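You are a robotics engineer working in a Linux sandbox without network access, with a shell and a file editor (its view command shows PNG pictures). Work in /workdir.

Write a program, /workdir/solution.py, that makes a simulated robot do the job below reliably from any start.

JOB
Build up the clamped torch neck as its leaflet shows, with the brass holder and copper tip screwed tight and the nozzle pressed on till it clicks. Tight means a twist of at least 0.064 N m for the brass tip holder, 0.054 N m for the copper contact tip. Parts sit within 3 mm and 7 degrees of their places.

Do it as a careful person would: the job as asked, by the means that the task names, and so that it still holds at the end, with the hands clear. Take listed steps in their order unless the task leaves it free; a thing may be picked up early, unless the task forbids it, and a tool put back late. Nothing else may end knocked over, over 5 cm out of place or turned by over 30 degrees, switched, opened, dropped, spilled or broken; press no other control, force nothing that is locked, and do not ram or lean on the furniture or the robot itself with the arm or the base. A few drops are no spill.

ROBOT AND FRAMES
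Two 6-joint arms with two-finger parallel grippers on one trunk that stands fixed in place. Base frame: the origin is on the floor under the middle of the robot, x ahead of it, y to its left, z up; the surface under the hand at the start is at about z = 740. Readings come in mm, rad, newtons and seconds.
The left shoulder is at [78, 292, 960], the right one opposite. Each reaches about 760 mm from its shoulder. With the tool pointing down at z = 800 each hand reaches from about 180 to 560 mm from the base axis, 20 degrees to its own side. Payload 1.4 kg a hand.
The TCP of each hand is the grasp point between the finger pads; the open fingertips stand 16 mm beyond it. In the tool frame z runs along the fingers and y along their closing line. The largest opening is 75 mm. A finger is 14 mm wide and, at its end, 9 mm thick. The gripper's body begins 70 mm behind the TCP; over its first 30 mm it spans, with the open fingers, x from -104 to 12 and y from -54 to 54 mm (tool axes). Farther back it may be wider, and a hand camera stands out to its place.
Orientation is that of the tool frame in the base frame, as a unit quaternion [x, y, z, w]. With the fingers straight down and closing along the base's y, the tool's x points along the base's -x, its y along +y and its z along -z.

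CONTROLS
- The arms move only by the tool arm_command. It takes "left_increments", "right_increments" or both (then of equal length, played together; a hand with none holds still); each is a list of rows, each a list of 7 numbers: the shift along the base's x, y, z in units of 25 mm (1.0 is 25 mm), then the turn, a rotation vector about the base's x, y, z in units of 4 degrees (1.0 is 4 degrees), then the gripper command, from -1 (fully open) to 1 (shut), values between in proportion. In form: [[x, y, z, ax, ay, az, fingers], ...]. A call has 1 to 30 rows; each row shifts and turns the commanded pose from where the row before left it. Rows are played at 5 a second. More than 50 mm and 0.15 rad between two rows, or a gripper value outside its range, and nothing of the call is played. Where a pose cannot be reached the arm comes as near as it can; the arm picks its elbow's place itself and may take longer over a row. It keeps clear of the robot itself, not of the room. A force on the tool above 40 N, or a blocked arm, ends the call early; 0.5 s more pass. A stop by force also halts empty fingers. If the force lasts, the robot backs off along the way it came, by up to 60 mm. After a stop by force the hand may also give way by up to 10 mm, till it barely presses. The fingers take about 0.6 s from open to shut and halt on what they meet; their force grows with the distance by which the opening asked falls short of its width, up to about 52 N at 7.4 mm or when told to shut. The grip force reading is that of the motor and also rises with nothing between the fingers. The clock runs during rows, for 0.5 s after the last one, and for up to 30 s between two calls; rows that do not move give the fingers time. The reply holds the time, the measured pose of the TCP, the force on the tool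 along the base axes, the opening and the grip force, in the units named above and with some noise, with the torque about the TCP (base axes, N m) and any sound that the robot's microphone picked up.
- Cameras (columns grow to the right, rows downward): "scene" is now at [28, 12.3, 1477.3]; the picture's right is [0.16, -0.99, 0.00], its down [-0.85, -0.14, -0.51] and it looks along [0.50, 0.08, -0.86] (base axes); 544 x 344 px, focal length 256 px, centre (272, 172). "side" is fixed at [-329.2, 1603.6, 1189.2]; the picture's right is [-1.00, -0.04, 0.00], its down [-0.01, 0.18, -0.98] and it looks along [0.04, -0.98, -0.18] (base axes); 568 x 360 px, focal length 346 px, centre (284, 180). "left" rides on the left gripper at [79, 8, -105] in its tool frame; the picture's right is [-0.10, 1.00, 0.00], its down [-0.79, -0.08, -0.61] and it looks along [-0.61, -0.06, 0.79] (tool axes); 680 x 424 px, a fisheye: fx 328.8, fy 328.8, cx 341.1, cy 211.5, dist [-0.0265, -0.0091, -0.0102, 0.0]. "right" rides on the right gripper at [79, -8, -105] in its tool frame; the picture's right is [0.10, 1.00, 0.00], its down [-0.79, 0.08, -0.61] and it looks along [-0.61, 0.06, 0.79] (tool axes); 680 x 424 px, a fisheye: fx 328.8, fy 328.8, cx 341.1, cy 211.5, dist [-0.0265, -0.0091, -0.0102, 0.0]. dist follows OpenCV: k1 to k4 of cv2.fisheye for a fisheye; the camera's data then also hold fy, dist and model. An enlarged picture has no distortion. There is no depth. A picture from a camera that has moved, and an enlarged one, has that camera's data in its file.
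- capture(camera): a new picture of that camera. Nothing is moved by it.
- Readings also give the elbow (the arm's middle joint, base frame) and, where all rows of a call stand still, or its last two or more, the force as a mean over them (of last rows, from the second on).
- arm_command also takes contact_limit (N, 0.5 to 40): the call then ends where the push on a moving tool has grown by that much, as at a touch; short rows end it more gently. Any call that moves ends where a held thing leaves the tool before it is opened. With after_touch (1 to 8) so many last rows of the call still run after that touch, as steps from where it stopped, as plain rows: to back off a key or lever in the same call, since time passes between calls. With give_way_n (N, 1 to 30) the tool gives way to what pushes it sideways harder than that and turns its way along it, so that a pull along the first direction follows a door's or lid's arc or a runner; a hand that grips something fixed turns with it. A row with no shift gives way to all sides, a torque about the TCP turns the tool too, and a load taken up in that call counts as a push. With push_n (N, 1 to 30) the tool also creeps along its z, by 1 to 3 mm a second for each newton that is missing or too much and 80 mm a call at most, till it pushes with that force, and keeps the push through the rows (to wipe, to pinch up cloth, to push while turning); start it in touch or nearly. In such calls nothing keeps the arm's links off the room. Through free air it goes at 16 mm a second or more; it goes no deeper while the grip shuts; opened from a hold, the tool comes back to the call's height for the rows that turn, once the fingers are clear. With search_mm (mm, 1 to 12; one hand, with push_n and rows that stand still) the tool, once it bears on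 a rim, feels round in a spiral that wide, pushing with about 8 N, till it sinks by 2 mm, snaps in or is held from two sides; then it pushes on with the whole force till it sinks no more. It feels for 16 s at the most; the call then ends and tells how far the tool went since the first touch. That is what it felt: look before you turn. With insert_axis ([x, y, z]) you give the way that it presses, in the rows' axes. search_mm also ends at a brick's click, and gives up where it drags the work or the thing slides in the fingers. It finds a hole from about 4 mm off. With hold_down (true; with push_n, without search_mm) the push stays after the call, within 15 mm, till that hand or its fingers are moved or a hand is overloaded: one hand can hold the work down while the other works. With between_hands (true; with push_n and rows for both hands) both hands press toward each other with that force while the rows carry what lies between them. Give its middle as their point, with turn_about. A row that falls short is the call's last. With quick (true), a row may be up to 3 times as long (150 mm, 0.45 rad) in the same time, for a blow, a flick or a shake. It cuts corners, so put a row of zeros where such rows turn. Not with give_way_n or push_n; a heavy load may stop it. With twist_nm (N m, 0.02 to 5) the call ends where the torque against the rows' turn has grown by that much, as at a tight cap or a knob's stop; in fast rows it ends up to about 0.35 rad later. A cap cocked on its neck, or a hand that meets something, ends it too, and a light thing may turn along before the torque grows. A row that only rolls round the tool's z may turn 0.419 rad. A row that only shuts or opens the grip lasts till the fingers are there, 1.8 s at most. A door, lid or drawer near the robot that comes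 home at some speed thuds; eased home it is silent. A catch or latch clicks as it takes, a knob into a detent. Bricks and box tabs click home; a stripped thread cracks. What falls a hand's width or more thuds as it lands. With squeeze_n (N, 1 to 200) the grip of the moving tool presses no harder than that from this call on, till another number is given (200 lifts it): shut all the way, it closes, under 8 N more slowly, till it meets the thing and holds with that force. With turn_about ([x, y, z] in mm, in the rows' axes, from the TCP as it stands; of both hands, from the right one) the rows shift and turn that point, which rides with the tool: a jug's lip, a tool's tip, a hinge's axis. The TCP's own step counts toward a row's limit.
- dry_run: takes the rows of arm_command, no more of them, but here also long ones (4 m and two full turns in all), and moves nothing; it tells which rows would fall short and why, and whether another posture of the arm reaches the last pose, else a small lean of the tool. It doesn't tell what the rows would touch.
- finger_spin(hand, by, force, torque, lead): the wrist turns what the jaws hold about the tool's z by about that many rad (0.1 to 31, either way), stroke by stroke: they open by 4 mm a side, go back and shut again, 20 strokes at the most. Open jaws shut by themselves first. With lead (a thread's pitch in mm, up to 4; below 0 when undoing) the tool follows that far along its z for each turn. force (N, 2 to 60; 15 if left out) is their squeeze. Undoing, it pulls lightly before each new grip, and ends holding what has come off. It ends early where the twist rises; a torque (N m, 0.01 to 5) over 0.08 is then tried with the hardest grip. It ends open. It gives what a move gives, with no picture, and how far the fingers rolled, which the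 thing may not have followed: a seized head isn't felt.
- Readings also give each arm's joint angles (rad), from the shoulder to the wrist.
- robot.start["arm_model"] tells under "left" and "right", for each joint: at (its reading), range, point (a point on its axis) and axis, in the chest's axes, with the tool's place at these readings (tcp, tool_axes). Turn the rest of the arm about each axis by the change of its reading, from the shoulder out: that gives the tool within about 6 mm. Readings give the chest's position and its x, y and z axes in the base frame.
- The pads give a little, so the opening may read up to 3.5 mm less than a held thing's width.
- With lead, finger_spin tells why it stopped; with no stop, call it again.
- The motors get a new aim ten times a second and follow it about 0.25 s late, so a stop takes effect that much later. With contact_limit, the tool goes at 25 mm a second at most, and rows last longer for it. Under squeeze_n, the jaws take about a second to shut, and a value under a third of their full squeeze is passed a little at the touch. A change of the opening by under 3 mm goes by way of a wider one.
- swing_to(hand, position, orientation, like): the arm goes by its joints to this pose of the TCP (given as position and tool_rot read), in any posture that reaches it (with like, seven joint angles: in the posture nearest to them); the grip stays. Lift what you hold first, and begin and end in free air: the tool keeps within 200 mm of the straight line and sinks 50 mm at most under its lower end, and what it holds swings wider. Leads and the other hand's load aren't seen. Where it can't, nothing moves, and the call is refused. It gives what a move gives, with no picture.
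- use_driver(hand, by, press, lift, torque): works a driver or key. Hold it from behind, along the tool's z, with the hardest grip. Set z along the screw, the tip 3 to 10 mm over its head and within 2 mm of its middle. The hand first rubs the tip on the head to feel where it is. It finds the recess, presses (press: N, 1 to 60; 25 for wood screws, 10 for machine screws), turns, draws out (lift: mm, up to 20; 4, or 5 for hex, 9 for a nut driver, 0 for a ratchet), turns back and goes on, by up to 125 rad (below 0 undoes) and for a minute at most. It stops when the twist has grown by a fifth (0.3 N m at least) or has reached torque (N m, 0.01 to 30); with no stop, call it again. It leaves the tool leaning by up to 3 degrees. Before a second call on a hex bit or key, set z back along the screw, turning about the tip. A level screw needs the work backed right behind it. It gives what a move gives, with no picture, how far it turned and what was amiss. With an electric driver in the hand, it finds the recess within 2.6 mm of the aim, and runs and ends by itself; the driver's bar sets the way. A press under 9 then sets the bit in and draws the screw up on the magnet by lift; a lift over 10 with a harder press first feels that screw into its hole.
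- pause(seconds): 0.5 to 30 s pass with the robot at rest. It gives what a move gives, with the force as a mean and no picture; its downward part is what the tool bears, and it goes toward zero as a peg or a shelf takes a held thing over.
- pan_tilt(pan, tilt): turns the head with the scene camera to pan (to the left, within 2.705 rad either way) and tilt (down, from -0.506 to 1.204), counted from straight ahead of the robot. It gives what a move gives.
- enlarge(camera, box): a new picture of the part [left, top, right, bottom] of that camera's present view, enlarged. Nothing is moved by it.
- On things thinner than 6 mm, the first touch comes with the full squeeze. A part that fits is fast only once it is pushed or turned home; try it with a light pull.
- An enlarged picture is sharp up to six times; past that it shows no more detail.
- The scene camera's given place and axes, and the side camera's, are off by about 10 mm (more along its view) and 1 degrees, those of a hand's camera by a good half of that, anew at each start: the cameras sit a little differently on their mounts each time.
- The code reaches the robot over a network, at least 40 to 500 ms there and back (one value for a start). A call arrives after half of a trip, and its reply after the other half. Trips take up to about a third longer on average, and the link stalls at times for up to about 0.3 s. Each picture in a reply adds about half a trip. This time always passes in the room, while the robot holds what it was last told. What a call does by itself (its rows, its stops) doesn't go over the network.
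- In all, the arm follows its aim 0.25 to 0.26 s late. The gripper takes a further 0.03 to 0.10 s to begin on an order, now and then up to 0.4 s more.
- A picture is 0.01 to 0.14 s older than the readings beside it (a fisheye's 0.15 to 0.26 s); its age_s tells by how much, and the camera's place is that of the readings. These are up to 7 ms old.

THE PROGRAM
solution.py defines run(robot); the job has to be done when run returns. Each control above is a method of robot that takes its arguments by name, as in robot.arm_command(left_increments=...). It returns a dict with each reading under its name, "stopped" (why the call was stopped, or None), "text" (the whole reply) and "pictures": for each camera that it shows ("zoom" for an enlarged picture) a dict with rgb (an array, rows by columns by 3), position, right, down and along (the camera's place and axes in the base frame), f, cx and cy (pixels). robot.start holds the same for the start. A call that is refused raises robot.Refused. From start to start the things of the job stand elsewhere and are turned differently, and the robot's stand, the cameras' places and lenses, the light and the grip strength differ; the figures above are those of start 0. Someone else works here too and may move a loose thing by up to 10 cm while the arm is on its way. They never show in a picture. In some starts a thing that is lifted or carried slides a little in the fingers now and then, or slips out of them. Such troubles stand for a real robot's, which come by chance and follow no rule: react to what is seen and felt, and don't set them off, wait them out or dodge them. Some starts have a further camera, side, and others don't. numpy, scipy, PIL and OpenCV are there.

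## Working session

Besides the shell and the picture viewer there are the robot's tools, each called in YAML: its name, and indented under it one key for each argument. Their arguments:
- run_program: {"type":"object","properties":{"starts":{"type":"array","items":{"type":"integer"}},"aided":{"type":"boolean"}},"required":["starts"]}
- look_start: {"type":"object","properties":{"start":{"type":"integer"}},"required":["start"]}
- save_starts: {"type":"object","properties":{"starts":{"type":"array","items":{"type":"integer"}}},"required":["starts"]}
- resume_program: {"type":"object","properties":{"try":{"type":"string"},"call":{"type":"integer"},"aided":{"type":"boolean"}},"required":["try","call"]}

Start 0 reads:
time: 0.0
left_position: [285.5, 174.7, 1025.5]
left_tool_rot: [0.001, 1.0, 0.0, 0.001]
left_force: [-1.2, -0.2, -0.5]
left_wrist_torque: [-0.01, -0.03, 0.01]
left_finger_gap: 74.9
left_grasp_force: 0.0
left_joint angles: [0.438, 0.108, 0.0, 1.531, 1.503, 1.573, 0.435]
left_elbow: [103.4, 281.2, 1221.6]
right_position: [305.9, -300.1, 1025.4]
right_tool_rot: [0.0, 1.0, 0.0, -0.004]
right_force: [0.3, 0.2, -0.7]
right_wrist_torque: [0.01, 0.02, -0.01]
right_finger_gap: 75.1
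right_grasp_force: 0.1
right_joint angles: [-0.002, 0.087, 0.0, 1.555, 1.508, 1.571, -0.002]
right_elbow: [102.6, -301.0, 1226.2]
chest position: [-0.1, 0.2, 959.8]
chest axes: [[1.0, 0.0, 0.0], [0.0, 1.0, 0.0], [0.0, 0.0, 1.0]]
head pan, tilt: [0.162, 1.037]
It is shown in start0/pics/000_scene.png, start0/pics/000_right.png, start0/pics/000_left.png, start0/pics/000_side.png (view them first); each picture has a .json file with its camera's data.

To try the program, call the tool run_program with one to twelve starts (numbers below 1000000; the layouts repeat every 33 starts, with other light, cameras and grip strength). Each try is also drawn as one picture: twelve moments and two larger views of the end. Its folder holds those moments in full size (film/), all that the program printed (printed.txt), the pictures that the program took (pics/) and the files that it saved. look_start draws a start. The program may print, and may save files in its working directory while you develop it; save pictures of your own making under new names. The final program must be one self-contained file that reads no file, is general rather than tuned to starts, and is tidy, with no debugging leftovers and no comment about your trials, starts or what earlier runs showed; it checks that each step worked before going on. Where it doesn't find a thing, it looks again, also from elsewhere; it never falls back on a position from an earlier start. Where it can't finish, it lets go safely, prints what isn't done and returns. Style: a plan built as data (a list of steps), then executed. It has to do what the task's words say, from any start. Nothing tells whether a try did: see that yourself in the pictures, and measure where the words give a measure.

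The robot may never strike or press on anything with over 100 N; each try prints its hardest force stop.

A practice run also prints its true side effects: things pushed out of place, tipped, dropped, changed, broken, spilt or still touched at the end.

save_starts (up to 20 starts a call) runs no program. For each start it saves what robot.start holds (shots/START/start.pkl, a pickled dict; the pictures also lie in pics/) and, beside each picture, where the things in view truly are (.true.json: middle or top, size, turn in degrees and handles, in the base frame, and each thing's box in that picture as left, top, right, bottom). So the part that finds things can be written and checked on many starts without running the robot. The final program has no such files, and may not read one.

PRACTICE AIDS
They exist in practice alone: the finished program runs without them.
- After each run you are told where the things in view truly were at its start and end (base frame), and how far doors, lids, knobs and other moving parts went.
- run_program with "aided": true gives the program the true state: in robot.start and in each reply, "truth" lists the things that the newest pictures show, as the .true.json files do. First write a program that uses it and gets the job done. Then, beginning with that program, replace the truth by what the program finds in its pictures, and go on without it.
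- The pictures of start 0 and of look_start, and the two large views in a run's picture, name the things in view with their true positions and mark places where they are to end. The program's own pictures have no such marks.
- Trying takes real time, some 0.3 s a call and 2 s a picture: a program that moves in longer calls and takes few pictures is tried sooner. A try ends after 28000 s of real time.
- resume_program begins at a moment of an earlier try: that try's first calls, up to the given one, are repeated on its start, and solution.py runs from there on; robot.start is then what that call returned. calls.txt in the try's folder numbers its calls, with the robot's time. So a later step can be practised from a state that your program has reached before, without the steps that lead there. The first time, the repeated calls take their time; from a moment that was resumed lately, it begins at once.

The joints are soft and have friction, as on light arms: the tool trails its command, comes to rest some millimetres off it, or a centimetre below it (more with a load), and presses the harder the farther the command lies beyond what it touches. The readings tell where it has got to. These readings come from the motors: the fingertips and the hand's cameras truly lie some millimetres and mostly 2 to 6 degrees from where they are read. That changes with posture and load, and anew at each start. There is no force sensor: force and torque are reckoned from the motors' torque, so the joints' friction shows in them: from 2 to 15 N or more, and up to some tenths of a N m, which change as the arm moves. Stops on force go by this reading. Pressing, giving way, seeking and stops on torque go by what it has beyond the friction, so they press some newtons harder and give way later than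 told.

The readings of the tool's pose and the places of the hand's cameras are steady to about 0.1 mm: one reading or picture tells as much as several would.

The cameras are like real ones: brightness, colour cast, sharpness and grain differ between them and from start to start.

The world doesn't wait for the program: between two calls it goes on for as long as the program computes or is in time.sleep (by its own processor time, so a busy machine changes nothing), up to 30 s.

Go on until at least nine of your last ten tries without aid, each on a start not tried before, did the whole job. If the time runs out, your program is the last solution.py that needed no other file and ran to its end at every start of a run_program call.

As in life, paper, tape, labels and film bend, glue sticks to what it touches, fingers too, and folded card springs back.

```bash
cd /workdir; ls -laR . | head -50; for f in start0/pics/*.json; do echo $f; cat $f; echo; done; nproc; free -g; python3 -V
```

```text
.:
total 16
drwxr-xr-x  4 agent agent 4096 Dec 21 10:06 .
drwxr-xr-x 22 root  root  4096 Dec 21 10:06 ..
drwxr-xr-x  2 agent agent 4096 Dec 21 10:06 pics
drwxr-xr-x  3 agent agent 4096 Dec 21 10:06 start0

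./pics:
total 8
drwxr-xr-x 2 agent agent 4096 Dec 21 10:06 .
drwxr-xr-x 4 agent agent 4096 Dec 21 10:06 ..

./start0:
total 12
drwxr-xr-x 3 agent agent 4096 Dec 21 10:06 .
drwxr-xr-x 4 agent agent 4096 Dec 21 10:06 ..
drwxr-xr-x 2 agent agent 4096 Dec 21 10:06 pics

./start0/pics:
total 1280
drwxr-xr-x 2 agent agent   4096 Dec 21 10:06 .
drwxr-xr-x 3 agent agent   4096 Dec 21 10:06 ..
-rw-r--r-- 1 agent agent    271 Jan  1  1970 000_left.json
-rw-r--r-- 1 agent agent 369450 Jan  1  1970 000_left.png
-rw-r--r-- 1 agent agent    270 Jan  1  1970 000_right.json
-rw-r--r-- 1 agent agent 383504 Jan  1  1970 000_right.png
-rw-r--r-- 1 agent agent    193 Jan  1  1970 000_scene.json
-rw-r--r-- 1 agent agent 253782 Jan  1  1970 000_scene.png
-rw-r--r-- 1 agent agent    198 Jan  1  1970 000_side.json
-rw-r--r-- 1 agent agent 273795 Jan  1  1970 000_side.png
start0/pics/000_left.json
{"position": [204.9, 182.6, 1130.3], "right": [0.0995, 0.995, 0.0021], "down": [0.7853, -0.0798, 0.6139], "along": [0.6111, -0.0593, -0.7894], "f": 328.8, "cx": 341.1, "cy": 211.5, "fy": 328.8, "dist": [-0.0265, -0.0091, -0.0102, 0.0], "model": "fisheye", "age_s": 0.235}
start0/pics/000_right.json
{"position": [227.0, -307.0, 1130.7], "right": [-0.098, 0.9952, 0.0019], "down": [0.7915, 0.0768, 0.6064], "along": [0.6033, 0.0609, -0.7952], "f": 328.8, "cx": 341.1, "cy": 211.5, "fy": 328.8, "dist": [-0.0265, -0.0091, -0.0102, 0.0], "model": "fisheye", "age_s": 0.25}
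start0/pics/000_scene.json
{"position": [28.0, 12.3, 1477.3], "right": [0.1615, -0.9869, 0.0], "down": [-0.8492, -0.139, -0.5095], "along": [0.5028, 0.0823, -0.8605], "f": 256.4, "cx": 272.0, "cy": 172.0, "age_s": 0.089}
start0/pics/000_side.json
{"position": [-329.2, 1603.6, 1189.2], "right": [-0.9992, -0.0397, 0.0], "down": [-0.0072, 0.1814, -0.9834], "along": [0.039, -0.9826, -0.1815], "f": 346.4, "cx": 284.0, "cy": 180.0, "age_s": 0.083}
2
               total        used        free      shared  buff/cache   available
Mem:               3           0           3           0           0           3
Swap:              0           0           0
Python 3.13.15
```

View /workdir/start0/pics/000_scene.png

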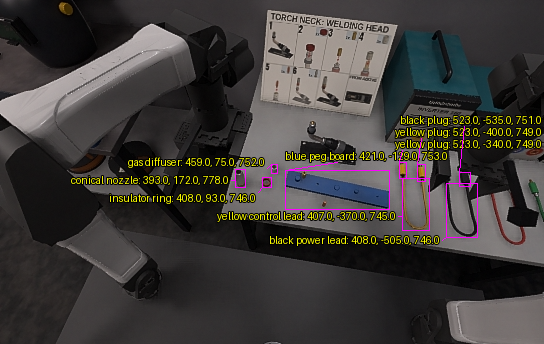

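View /workdir/start0/pics/000_right.png

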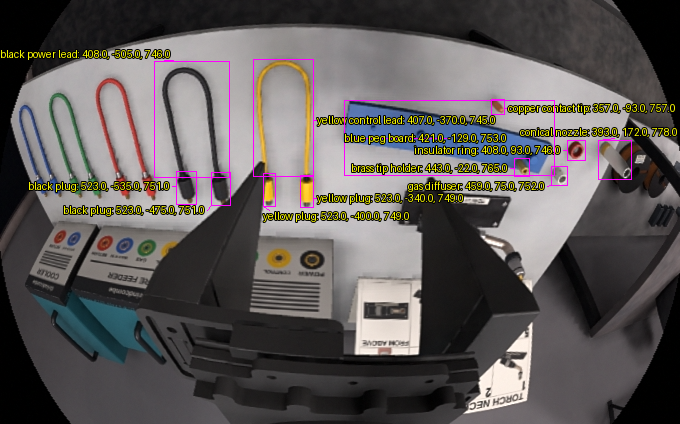

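View /workdir/start0/pics/000_left.png

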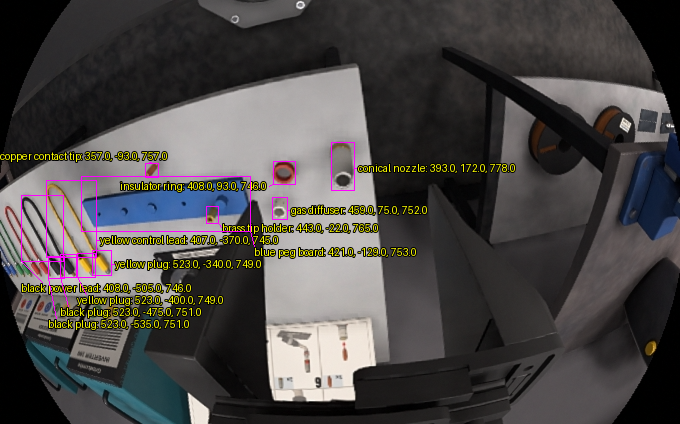

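View /workdir/start0/pics/000_side.png

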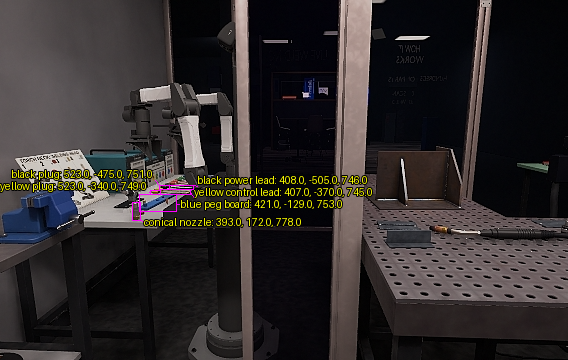

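save_starts:
  starts: [0,1,2,3,4,5,6,7,8,9,10,11,12,13,14,15,16,17,18,19]

```text
shots/0: start.pkl, pics/000_scene.true.json, pics/000_right.true.json, pics/000_left.true.json, pics/000_side.true.json
shots/1: start.pkl, pics/000_scene.true.json, pics/000_right.true.json, pics/000_left.true.json, pics/000_side.true.json
shots/2: start.pkl, pics/000_scene.true.json, pics/000_right.true.json, pics/000_left.true.json, pics/000_side.true.json
shots/3: start.pkl, pics/000_scene.true.json, pics/000_right.true.json, pics/000_left.true.json, pics/000_side.true.json
shots/4: start.pkl, pics/000_scene.true.json, pics/000_right.true.json, pics/000_left.true.json, pics/000_side.true.json
shots/5: start.pkl, pics/000_scene.true.json, pics/000_right.true.json, pics/000_left.true.json, pics/000_side.true.json
shots/6: start.pkl, pics/000_scene.true.json, pics/000_right.true.json, pics/000_left.true.json, pics/000_side.true.json
shots/7: start.pkl, pics/000_scene.true.json, pics/000_right.true.json, pics/000_left.true.json, pics/000_side.true.json
shots/8: start.pkl, pics/000_scene.true.json, pics/000_right.true.json, pics/000_left.true.json, pics/000_side.true.json
shots/9: start.pkl, pics/000_scene.true.json, pics/000_right.true.json, pics/000_left.true.json, pics/000_side.true.json
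shots/10: start.pkl, pics/000_scene.true.json, pics/000_right.true.json, pics/000_left.true.json, pics/000_side.true.json
shots/11: start.pkl, pics/000_scene.true.json, pics/000_right.true.json, pics/000_left.true.json, pics/000_side.true.json
shots/12: start.pkl, pics/000_scene.true.json, pics/000_right.true.json, pics/000_left.true.json, pics/000_side.true.json
shots/13: start.pkl, pics/000_scene.true.json, pics/000_right.true.json, pics/000_left.true.json, pics/000_side.true.json
shots/14: start.pkl, pics/000_scene.true.json, pics/000_right.true.json, pics/000_left.true.json, pics/000_side.true.json
shots/15: start.pkl, pics/000_scene.true.json, pics/000_right.true.json, pics/000_left.true.json, pics/000_side.true.json
shots/16: start.pkl, pics/000_scene.true.json, pics/000_right.true.json, pics/000_left.true.json, pics/000_side.true.json
shots/17: start.pkl, pics/000_scene.true.json, pics/000_right.true.json, pics/000_left.true.json, pics/000_side.true.json
shots/18: start.pkl, pics/000_scene.true.json, pics/000_right.true.json, pics/000_left.true.json, pics/000_side.true.json
shots/19: start.pkl, pics/000_scene.true.json, pics/000_right.true.json, pics/000_left.true.json, pics/000_side.true.json
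```

```bash
cd /workdir; cat > solution.py <<'EOF'
import numpy as np
from PIL import Image
def run(robot):
    s = robot.start
    for k,v in s.items():
        if k not in ('pictures',): print(k, v)
    for i,box in enumerate([(255,5,400,120),(260,10,335,65),(325,15,400,70),(258,55,333,110),(320,58,395,115),(290,110,370,180),(225,155,315,215),(280,155,400,215)]):
        r = robot.enlarge(camera='scene', box=list(box))
        p = r['pictures']['zoom']
        print({k:v for k,v in p.items() if k!='rgb'}, p['rgb'].shape)
        print(r.keys())
        print(r['text'])
EOF
```

```text
(no output)
```

run_program:
  starts: [0]
  aided: true

```text
start 0: the program ran to its end; ended at 2 s after 8 calls; force stops 0; side effects: none; picture: runs/002_start0/film.png
truly, at the start (base frame, mm): insulator ring middle [408.0, 93.0, 746.0], turned -136.0 degrees; gas diffuser middle [459.0, 75.0, 752.0], turned -45.0 degrees; brass tip holder middle [443.0, -22.0, 765.0], turned -133.0 degrees; copper contact tip middle [357.0, -93.0, 757.0], turned 73.0 degrees; conical nozzle middle [393.0, 172.0, 778.0], turned 147.0 degrees; yellow control lead middle [407.0, -370.0, 745.0]; blue peg board middle [421.0, -129.0, 753.0], turned -94.0 degrees; yellow plug middle [523.0, -340.0, 749.0], turned -90.0 degrees; black power lead middle [408.0, -505.0, 746.0]; yellow plug middle [523.0, -400.0, 749.0], turned -90.0 degrees; black plug middle [523.0, -475.0, 751.0], turned -90.0 degrees; black plug middle [523.0, -535.0, 751.0], turned -90.0 degrees
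truly, at the end (base frame, mm): insulator ring middle [408.0, 93.0, 746.0], turned -136.0 degrees; gas diffuser middle [459.0, 75.0, 752.0], turned -45.0 degrees; brass tip holder middle [443.0, -22.0, 765.0], turned -133.0 degrees; copper contact tip middle [357.0, -93.0, 757.0], turned 73.0 degrees; conical nozzle middle [393.0, 172.0, 778.0], turned 147.0 degrees; yellow control lead middle [407.0, -370.0, 745.0]; blue peg board middle [421.0, -129.0, 753.0], turned -94.0 degrees; yellow plug middle [523.0, -340.0, 749.0], turned -90.0 degrees; black power lead middle [408.0, -505.0, 746.0]; yellow plug middle [523.0, -400.0, 749.0], turned -90.0 degrees; black plug middle [523.0, -475.0, 751.0], turned -90.0 degrees; black plug middle [523.0, -535.0, 751.0], turned -90.0 degrees
ext', '6.26 times; it has an f, cx and cy of its own', 'truth', 'pictures'])
6.26 times; it has an f, cx and cy of its own
{'position': array([  28. ,   12.2, 1477.3]), 'right': array([ 0.1615, -0.9869,  0.    ]), 'down': array([-0.8492, -0.139 , -0.5095]), 'along': array([ 0.5028,  0.0823, -0.8605]), 'f': 1603.9, 'cx': -294.0, 'cy': 982.0, 'age_s': 0.092} (344, 544, 3)
dict_keys(['stopped', 'text', '6.26 times; it has an f, cx and cy of its own', 'truth', 'pictures'])
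6.26 times; it has an f, cx and cy of its own
{'position': array([  28. ,   12.2, 1477.3]), 'right': array([ 0.1615, -0.9869,  0.    ]), 'down': array([-0.8492, -0.139 , -0.5095]), 'along': array([ 0.5028,  0.0823, -0.8605]), 'f': 1603.9, 'cx': 125.0, 'cy': 731.8, 'age_s': 0.089} (344, 544, 3)
dict_keys(['stopped', 'text', '6.26 times; it has an f, cx and cy of its own', 'truth', 'pictures'])
6.26 times; it has an f, cx and cy of its own
{'position': array([  28. ,   12.2, 1477.3]), 'right': array([ 0.1615, -0.9869,  0.    ]), 'down': array([-0.8492, -0.139 , -0.5095]), 'along': array([ 0.5028,  0.0823, -0.8605]), 'f': 1547.6, 'cx': -244.0, 'cy': 688.0, 'age_s': 0.108} (344, 544, 3)
dict_keys(['stopped', 'text', '6.04 times; it has an f, cx and cy of its own', 'truth', 'pictures'])
6.04 times; it has an f, cx and cy of its own
{'position': array([  28. ,   12.2, 1477.3]), 'right': array([ 0.1615, -0.9869,  0.    ]), 'down': array([-0.8492, -0.139 , -0.5095]), 'along': array([ 0.5028,  0.0823, -0.8605]), 'f': 1260.2, 'cx': -13.0, 'cy': 304.7, 'age_s': 0.082} (344, 544, 3)
dict_keys(['stopped', 'text', '4.91 times; it has an f, cx and cy of its own', 'truth', 'pictures'])
4.91 times; it has an f, cx and cy of its own
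{'position': array([  28. ,   12.2, 1477.3]), 'right': array([ 0.1615, -0.9869,  0.    ]), 'down': array([-0.8492, -0.139 , -0.5095]), 'along': array([ 0.5028,  0.0823, -0.8605]), 'f': 1470.3, 'cx': 283.5, 'cy': 97.5, 'age_s': 0.101} (344, 544, 3)
dict_keys(['stopped', 'text', '5.73 times; it has an f, cx and cy of its own', 'truth', 'pictures'])
5.73 times; it has an f, cx and cy of its own
{'position': array([  28. ,   12.2, 1477.3]), 'right': array([ 0.1615, -0.9869,  0.    ]), 'down': array([-0.8492, -0.139 , -0.5095]), 'along': array([ 0.5028,  0.0823, -0.8605]), 'f': 1162.5, 'cx': -36.3, 'cy': 113.1, 'age_s': 0.105} (344, 544, 3)
dict_keys(['stopped', 'text', '4.53 times; it has an f, cx and cy of its own', 'truth', 'pictures'])
4.53 times; it has an f, cx and cy of its own
```

```bash
cd /workdir; ls -R runs/002_start0; head -c 9000 runs/002_start0/printed.txt; cat runs/002_start0/calls.txt; cat shots/0/pics/000_scene.true.json
```

```text
runs/002_start0:
calls.txt
film
film.png
pics
printed.txt
solution.py

runs/002_start0/film:
00_0s.png
01_0s.png
02_0s.png
03_0s.png
04_0s.png
05_0s.png
06_2s.png
07_2s.png
08_2s.png
09_2s.png
10_2s.png
11_2s.png

runs/002_start0/pics:
000_left.json
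000_left.png
000_right.json
000_right.png
000_scene.json
000_scene.png
000_side.json
000_side.png
001_zoom.json
001_zoom.png
002_zoom.json
002_zoom.png
003_zoom.json
003_zoom.png
004_zoom.json
004_zoom.png
005_zoom.json
005_zoom.png
006_zoom.json
006_zoom.png
007_zoom.json
007_zoom.png
008_zoom.json
008_zoom.png
stopped None
text time: 0.0
left_position: [285.5, 174.7, 1025.5]
left_tool_rot: [0.001, 1.0, 0.0, 0.001]
left_force: [-1.2, -0.2, -0.5]
left_wrist_torque: [-0.01, -0.03, 0.01]
left_finger_gap: 74.9
left_grasp_force: 0.0
left_joint angles: [0.438, 0.108, 0.0, 1.531, 1.503, 1.573, 0.435]
left_elbow: [103.4, 281.2, 1221.6]
right_position: [305.9, -300.1, 1025.4]
right_tool_rot: [0.0, 1.0, 0.0, -0.004]
right_force: [0.3, 0.2, -0.7]
right_wrist_torque: [0.01, 0.02, -0.01]
right_finger_gap: 75.1
right_grasp_force: 0.1
right_joint angles: [-0.002, 0.087, 0.0, 1.555, 1.508, 1.571, -0.002]
right_elbow: [102.6, -301.0, 1226.2]
chest position: [-0.1, 0.2, 959.8]
chest axes: [[1.0, 0.0, 0.0], [0.0, 1.0, 0.0], [0.0, 0.0, 1.0]]
head pan, tilt: [0.162, 1.037]
time 0.0
left_position [285.5, 174.7, 1025.5]
left_tool_rot [0.001, 1.0, 0.0, 0.001]
left_force [-1.2, -0.2, -0.5]
left_wrist_torque [-0.01, -0.03, 0.01]
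left_finger_gap 74.9
left_grasp_force 0.0
left_joint angles [0.438, 0.108, 0.0, 1.531, 1.503, 1.573, 0.435]
left_elbow [103.4, 281.2, 1221.6]
right_position [305.9, -300.1, 1025.4]
right_tool_rot [0.0, 1.0, 0.0, -0.004]
right_force [0.3, 0.2, -0.7]
right_wrist_torque [0.01, 0.02, -0.01]
right_finger_gap 75.1
right_grasp_force 0.1
right_joint angles [-0.002, 0.087, 0.0, 1.555, 1.508, 1.571, -0.002]
right_elbow [102.6, -301.0, 1226.2]
chest position [-0.1, 0.2, 959.8]
chest axes [[1.0, 0.0, 0.0], [0.0, 1.0, 0.0], [0.0, 0.0, 1.0]]
head pan, tilt [0.162, 1.037]
truth [{'name': 'insulator ring', 'centre': [408.0, 93.0, 746.0], 'size': [29.0, 29.0, 12.0], 'yaw': -136.0, 'tilt': 0, 'foot_top_z': [740.0, 752.0]}, {'name': 'gas diffuser', 'centre': [459.0, 75.0, 752.0], 'size': [20.0, 20.0, 24.0], 'yaw': -45.0, 'tilt': 0, 'foot_top_z': [740.0, 764.0]}, {'name': 'brass tip holder', 'centre': [443.0, -22.0, 765.0], 'size': [12.0, 14.0, 26.0], 'yaw': -133.0, 'tilt': 0, 'foot_top_z': [752.0, 778.0]}, {'name': 'copper contact tip', 'centre': [357.0, -93.0, 757.0], 'size': [10.0, 10.0, 34.0], 'yaw': 73.0, 'tilt': 0, 'foot_top_z': [740.0, 774.0]}, {'name': 'conical nozzle', 'centre': [393.0, 172.0, 778.0], 'size': [27.0, 27.0, 76.0], 'yaw': 147.0, 'tilt': 0, 'foot_top_z': [740.0, 816.0]}, {'name': 'yellow control lead', 'centre': [407.0, -370.0, 745.0], 'corners': [[339.0, -390.0, 743.0], [494.0, -400.0, 749.0], [494.0, -340.0, 749.0], [339.0, -350.0, 743.0]], 'top_z': 749.0}, {'name': 'blue peg board', 'centre': [421.0, -129.0, 753.0], 'size': [320.0, 56.0, 26.0], 'yaw': -94.0, 'tilt': 0, 'foot_top_z': [740.0, 766.0]}, {'name': 'yellow plug', 'centre': [523.0, -340.0, 749.0], 'size': [18.0, 18.0, 61.0], 'yaw': -90.0, 'tilt': 90, 'foot_top_z': [740.0, 758.0]}, {'name': 'black power lead',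 'centre': [408.0, -505.0, 746.0], 'corners': [[343.0, -530.0, 744.0], [494.0, -535.0, 751.0], [494.0, -475.0, 751.0], [344.0, -481.0, 744.0]], 'top_z': 751.0}, {'name': 'yellow plug', 'centre': [523.0, -400.0, 749.0], 'size': [18.0, 18.0, 61.0], 'yaw': -90.0, 'tilt': 90, 'foot_top_z': [740.0, 758.0]}, {'name': 'black plug', 'centre': [523.0, -475.0, 751.0], 'size': [22.0, 22.0, 61.0], 'yaw': -90.0, 'tilt': 90, 'foot_top_z': [740.0, 762.0]}, {'name': 'black plug', 'centre': [523.0, -535.0, 751.0], 'size': [22.0, 22.0, 61.0], 'yaw': -90.0, 'tilt': 90, 'foot_top_z': [740.0, 762.0]}]
arm_model {'left': {'at': [0.43738, 0.10804, 0.0, 1.52996, 1.50203, 1.57237, 0.43511], 'range': [[-2.58309, 3.01942], [-1.53589, 2.05949], [0.0, 0.0], [0.03491, 3.05433], [-1.53589, 1.53589], [0.03491, 3.10669], [-2.05949, 2.05949]], 'point': [[60.0, 300.0, -40.9], [78.1, 291.5, 0.0], [78.1, 291.5, 0.0], [103.9, 279.5, 262.5], [329.0, 174.2, 305.9], [364.9, 157.5, 232.0], [329.2, 174.2, 196.6]], 'axis': [[0.0, 0.0, -1.0], [0.4235, 0.9059, 0.0], [0.0, 0.0, 0.0], [0.4235, 0.9059, 0.0], [0.4235, 0.9059, 0.0], [0.9059, -0.4235, 0.0017], [-0.0022, -0.0006, 1.0]], 'slides': [False, False, False, False, False, False, False], 'tcp': [285.5, 174.4, 65.5], 'tool_axes': [[-1.0, 0.0022, -0.0022], [0.0022, 1.0, 0.0006], [0.0022, 0.0006, -1.0]]}, 'right': {'at': [-0.00122, 0.08744, 0.0, 1.55456, 1.50727, 1.57097, -0.00175], 'range': [[-2.58309, 3.01942], [-1.53589, 2.05949], [0.0, 0.0], [0.03491, 3.05433], [-1.53589, 1.53589], [0.03491, 3.10669], [-2.05949, 2.05949]], 'point': [[60.0, -300.0, -40.9], [80.0, -300.0, 0.0], [80.0, -300.0, 0.0], [103.1, -300.0, 263.0], [351.7, -300.3, 305.4], [390.6, -300.4, 231.1], [350.9, -300.4, 196.1]], 'axis': [[0.0, 0.0, 1.0], [0.0012, 1.0, 0.0], [0.0, 0.0, 0.0], [0.0012,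 1.0, 0.0], [0.0012, 1.0, 0.0], [-1.0, 0.0012, 0.0077], [-0.0077, -0.0001, -1.0]], 'slides': [False, False, False, False, False, False, False], 'tcp': [305.9, -300.4, 65.5], 'tool_axes': [[-1.0, -0.0005, 0.0077], [-0.0005, 1.0, -0.0001], [-0.0077, -0.0001, -1.0]]}}
{'position': array([  28.1,   12.1, 1477.3]), 'right': array([ 0.1615, -0.9869,  0.    ]), 'down': array([-0.8492, -0.1389, -0.5095]), 'along': array([ 0.5028,  0.0823, -0.8605]), 'f': 767.1, 'cx': 106.0, 'cy': 499.5, 'age_s': 0.086} (344, 544, 3)
dict_keys(['stopped', 'text', '2.99 times; it has an f, cx and cy of its own', 'truth', 'pictures'])
2.99 times; it has an f, cx and cy of its own
{'position': array([  28. ,   12.2, 1477.3]), 'right': array([ 0.1615, -0.9869,  0.    ]), 'down': array([-0.8492, -0.139 , -0.5095]), 'along': array([ 0.5028,  0.0823, -0.8605]), 'f': 1603.9, 'cx': 112.5, 'cy': 1013.2, 'age_s': 0.106} (344, 544, 3)
dict_keys(['stopped', 'text', '6.26 times; it has an f, cx and cy of its own', 'truth', 'pictures'])
6.26 times; it has an f, cx and cy of its own
{'position': array([  28. ,   12.2, 1477.3]), 'right': array([ 0.1615, -0.9869,  0.    ]), 'down': array([-0.8492, -0.139 , -0.5095]), 'along': array([ 0.5028,  0.0823, -0.8605]), 'f': 1603.9, 'cx': -294.0, 'cy': 982.0, 'age_s': 0.092} (344, 544, 3)
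dict_keys(['stopped', 'text', '6.26 times; it has an f, cx and cy of its own', 'truth', 'pictures'])
6.26 times; it has an f, cx and cy of its own
{'position': array([  28. ,   12.2, 1477.3]), 'right': array([ 0.1615, -0.9869,  0.    ]), 'down': array([-0.8492, -0.139 , -0.5095]), 'along': array([ 0.5028,  0.0823, -0.8605]), 'f': 1603.9, 'cx': 125.0, 'cy': 731.8, 'age_s': 0.089} (344, 544, 3)
dict_keys(['stopped', 'text', '6.26 times; it has an f, cx and cy of its own', 'truth', 'pictures'])
6.26 times; it has an f, cx and cy of its own
{'position': array([  28. ,   12.2, 1477.3]), 'right': array([ 0.1615, -0.9869,  0.    ]), 'down': array([-0.8492, -0.139 , -0.5095]), 'along': array([ 0.5028,  0.0823, -0.8605]), 'f': 1547.6, 'cx': -244.0, 'cy': 688.0, 'age_s': 0.108} (344, 544, 3)
dict_keys(['stopped', 'text', '6.04 times; it has an f, cx and cy of its own', 'truth', 'pictures'])
6.04 times; it has an f, cx and cy of its own
{'position': array([  28. ,   12.2, 1477.3]), 'right': array([ 0.1615, -0.9869,  0.    ]), 'down': array([-0.8492, -0.139 , -0.5095]), 'along': array([ 0.5028,  0.0823, -0.8605]), 'f': 1260.2, 'cx': -13.0, 'cy': 304.7, 'age_s': 0.082} (344, 544, 3)
dict_keys(['stopped', 'text', '4.91 times; it has an f, cx and cy of its own', 'truth', 'pictures'])
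4.91 times; it has an f, cx and cy of its own
{'position': array([  28. ,   12.2, 1477.3]), 'right': array([ 0.1615, -0.9869,  0.    ]), 'down': array([-0.8492, -0.139 , -0.5095]), 'along': array([ 0.5028,  0.0823, -0.8605]), 'f': 1470.3, 'cx': 283.5, 'cy': 97.5, 'age_s': 0.101} (344, 544, 3)
dict_keys(['stopped', 'text', '5.73 times; it has an f, cx and cy of its own', 'truth', 'pictures'])
5.73 times; it has an f, cx and cy of its own
{'position': array([  28. ,   12.2, 1477.3]), 'right': array([ 0.1615, -0.9869,  0.    ]), 'down': array([-0.8492, -0.139 , -0.5095]), 'along': array([ 0.5028,  0.0823, -0.8605]), 'f': 1162.5, 'cx': -36.3, 'cy': 113.1, 'age_s': 0.105} (344, 544, 3)
dict_keys(['stopped', 'text', '4.53 times; it has an f, cx and cy of its own', 'truth', 'pictures'])
4.53 times; it has an f, cx and cy of its own
1 0.1 s enlarge
2 0.3 s enlarge
3 0.6 s enlarge
4 0.8 s enlarge
5 1.0 s enlarge
6 1.3 s enlarge
7 1.5 s enlarge
8 1.8 s enlarge
{"time_s": 0.0, "things": [{"name": "insulator ring", "centre": [408.0, 93.0, 746.0], "size": [29.0, 29.0, 12.0], "yaw": -136.0, "tilt": 0, "foot_top_z": [740.0, 752.0], "box": [262, 177, 271, 187]}, {"name": "gas diffuser", "centre": [459.0, 75.0, 752.0], "size": [20.0, 20.0, 24.0], "yaw": -45.0, "tilt": 0, "foot_top_z": [740.0, 764.0], "box": [271, 164, 277, 173]}, {"name": "brass tip holder", "centre": [443.0, -22.0, 765.0], "size": [12.0, 14.0, 26.0], "yaw": -133.0, "tilt": 0, "foot_top_z": [752.0, 778.0]}, {"name": "copper contact tip", "centre": [357.0, -93.0, 757.0], "size": [10.0, 10.0, 34.0], "yaw": 73.0, "tilt": 0, "foot_top_z": [740.0, 774.0]}, {"name": "conical nozzle", "centre": [393.0, 172.0, 778.0], "size": [27.0, 27.0, 76.0], "yaw": 147.0, "tilt": 0, "foot_top_z": [740.0, 816.0], "box": [235, 169, 245, 187]},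 {"name": "yellow control lead", "centre": [407.0, -370.0, 745.0], "corners": [[339.0, -390.0, 743.0], [494.0, -400.0, 749.0], [494.0, -340.0, 749.0], [339.0, -350.0, 743.0]], "top_z": 749.0, "box": [402, 178, 429, 230]}, {"name": "blue peg board", "centre": [421.0, -129.0, 753.0], "size": [320.0, 56.0, 26.0], "yaw": -94.0, "tilt": 0, "foot_top_z": [740.0, 766.0], "box": [285, 170, 389, 209]}, {"name": "yellow plug", "centre": [523.0, -340.0, 749.0], "size": [18.0, 18.0, 61.0], "yaw": -90.0, "tilt": 90, "foot_top_z": [740.0, 758.0], "box": [399, 162, 406, 178]}, {"name": "black power lead", "centre": [408.0, -505.0, 746.0], "corners": [[343.0, -530.0, 744.0], [494.0, -535.0, 751.0], [494.0, -475.0, 751.0], [344.0, -481.0, 744.0]], "top_z": 751.0, "box": [446, 183, 477, 237]}, {"name": "yellow plug", "centre": [523.0, -400.0, 749.0], "size": [18.0, 18.0, 61.0], "yaw": -90.0, "tilt": 90, "foot_top_z": [740.0, 758.0], "box": [417, 164, 425, 181]}, {"name": "black plug", "centre": [523.0, -475.0, 751.0], "size": [22.0, 22.0, 61.0], "yaw": -90.0, "tilt": 90, "foot_top_z": [740.0, 762.0]}, {"name": "black plug", "centre": [523.0, -535.0, 751.0], "size": [22.0, 22.0, 61.0], "yaw": -90.0, "tilt": 90, "foot_top_z": [740.0, 762.0], "box": [459, 172, 470, 186]}]}
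```

View /workdir/runs/002_start0/film.png

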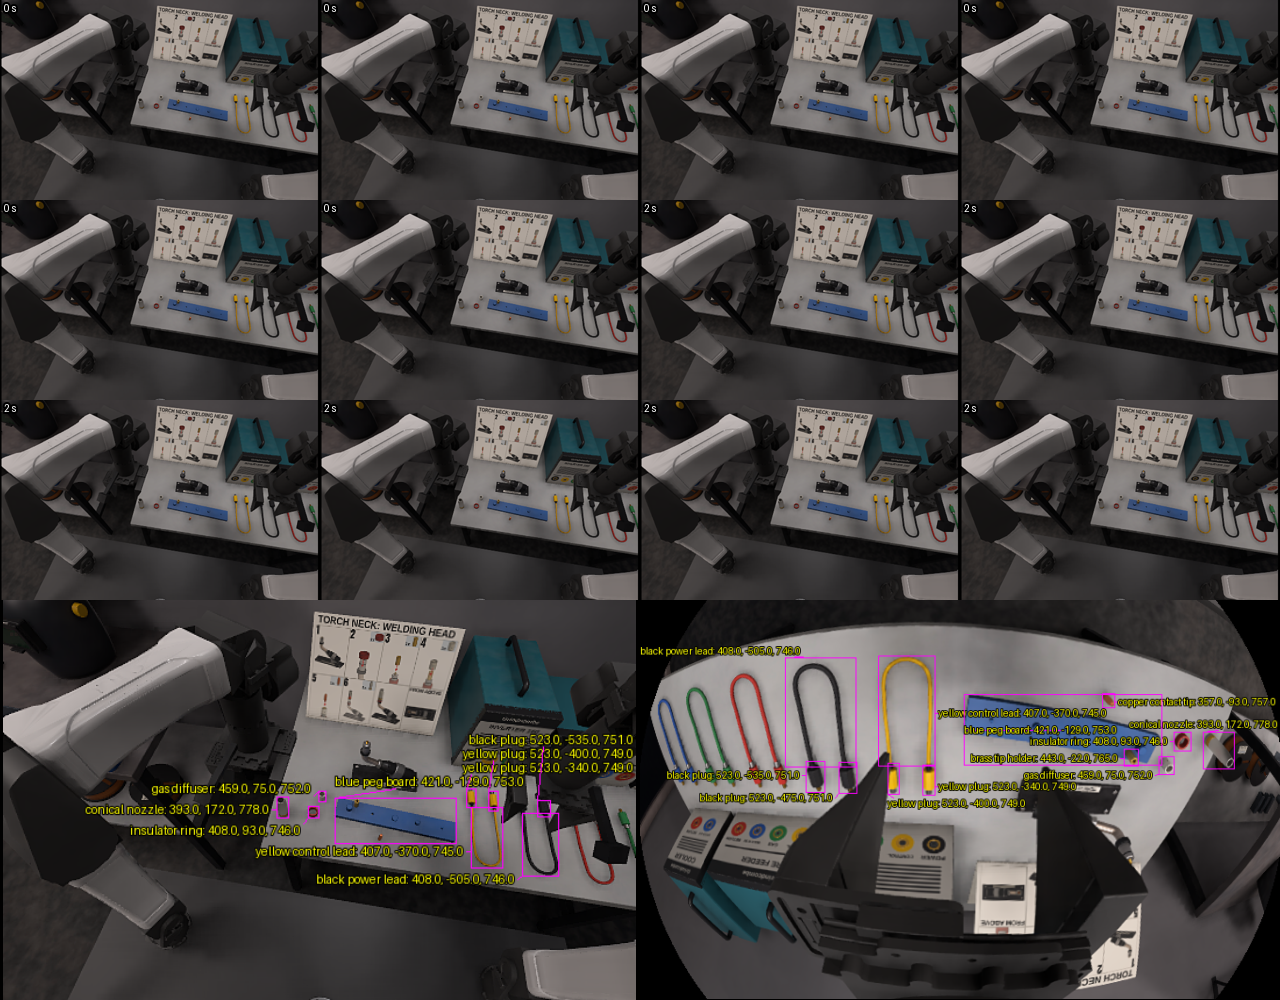

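```bash
cd /workdir; mkdir -p v; cat > mont.py <<'EOF'
import sys
from PIL import Image, ImageDraw
def mont(files, out, cols=2, scale=1.0, label=True):
    ims=[Image.open(f).convert('RGB') for f in files]
    ims=[i.resize((int(i.width*scale),int(i.height*scale)),Image.LANCZOS) if scale!=1 else i for i in ims]
    w=max(i.width for i in ims);h=max(i.height for i in ims)
    rows=(len(ims)+cols-1)//cols
    M=Image.new('RGB',(w*cols,h*rows))
    d=ImageDraw.Draw(M)
    for k,i in enumerate(ims):
        M.paste(i,((k%cols)*w,(k//cols)*h))
        if label: d.text(((k%cols)*w+2,(k//cols)*h+2),'/'.join(files[k].split('/')[-3:]).replace('/pics',''),fill=(255,255,0))
    M.save(out)
if __name__=='__main__':
    mont(sys.argv[4:],sys.argv[1],int(sys.argv[2]),float(sys.argv[3]))
EOF
python3 mont.py v/a.png 2 1.5 runs/002_start0/pics/00[2-5]_zoom.png; python3 mont.py v/b.png 2 1.5 runs/002_start0/pics/00[1678]_zoom.png
```

```text
(no output)
```

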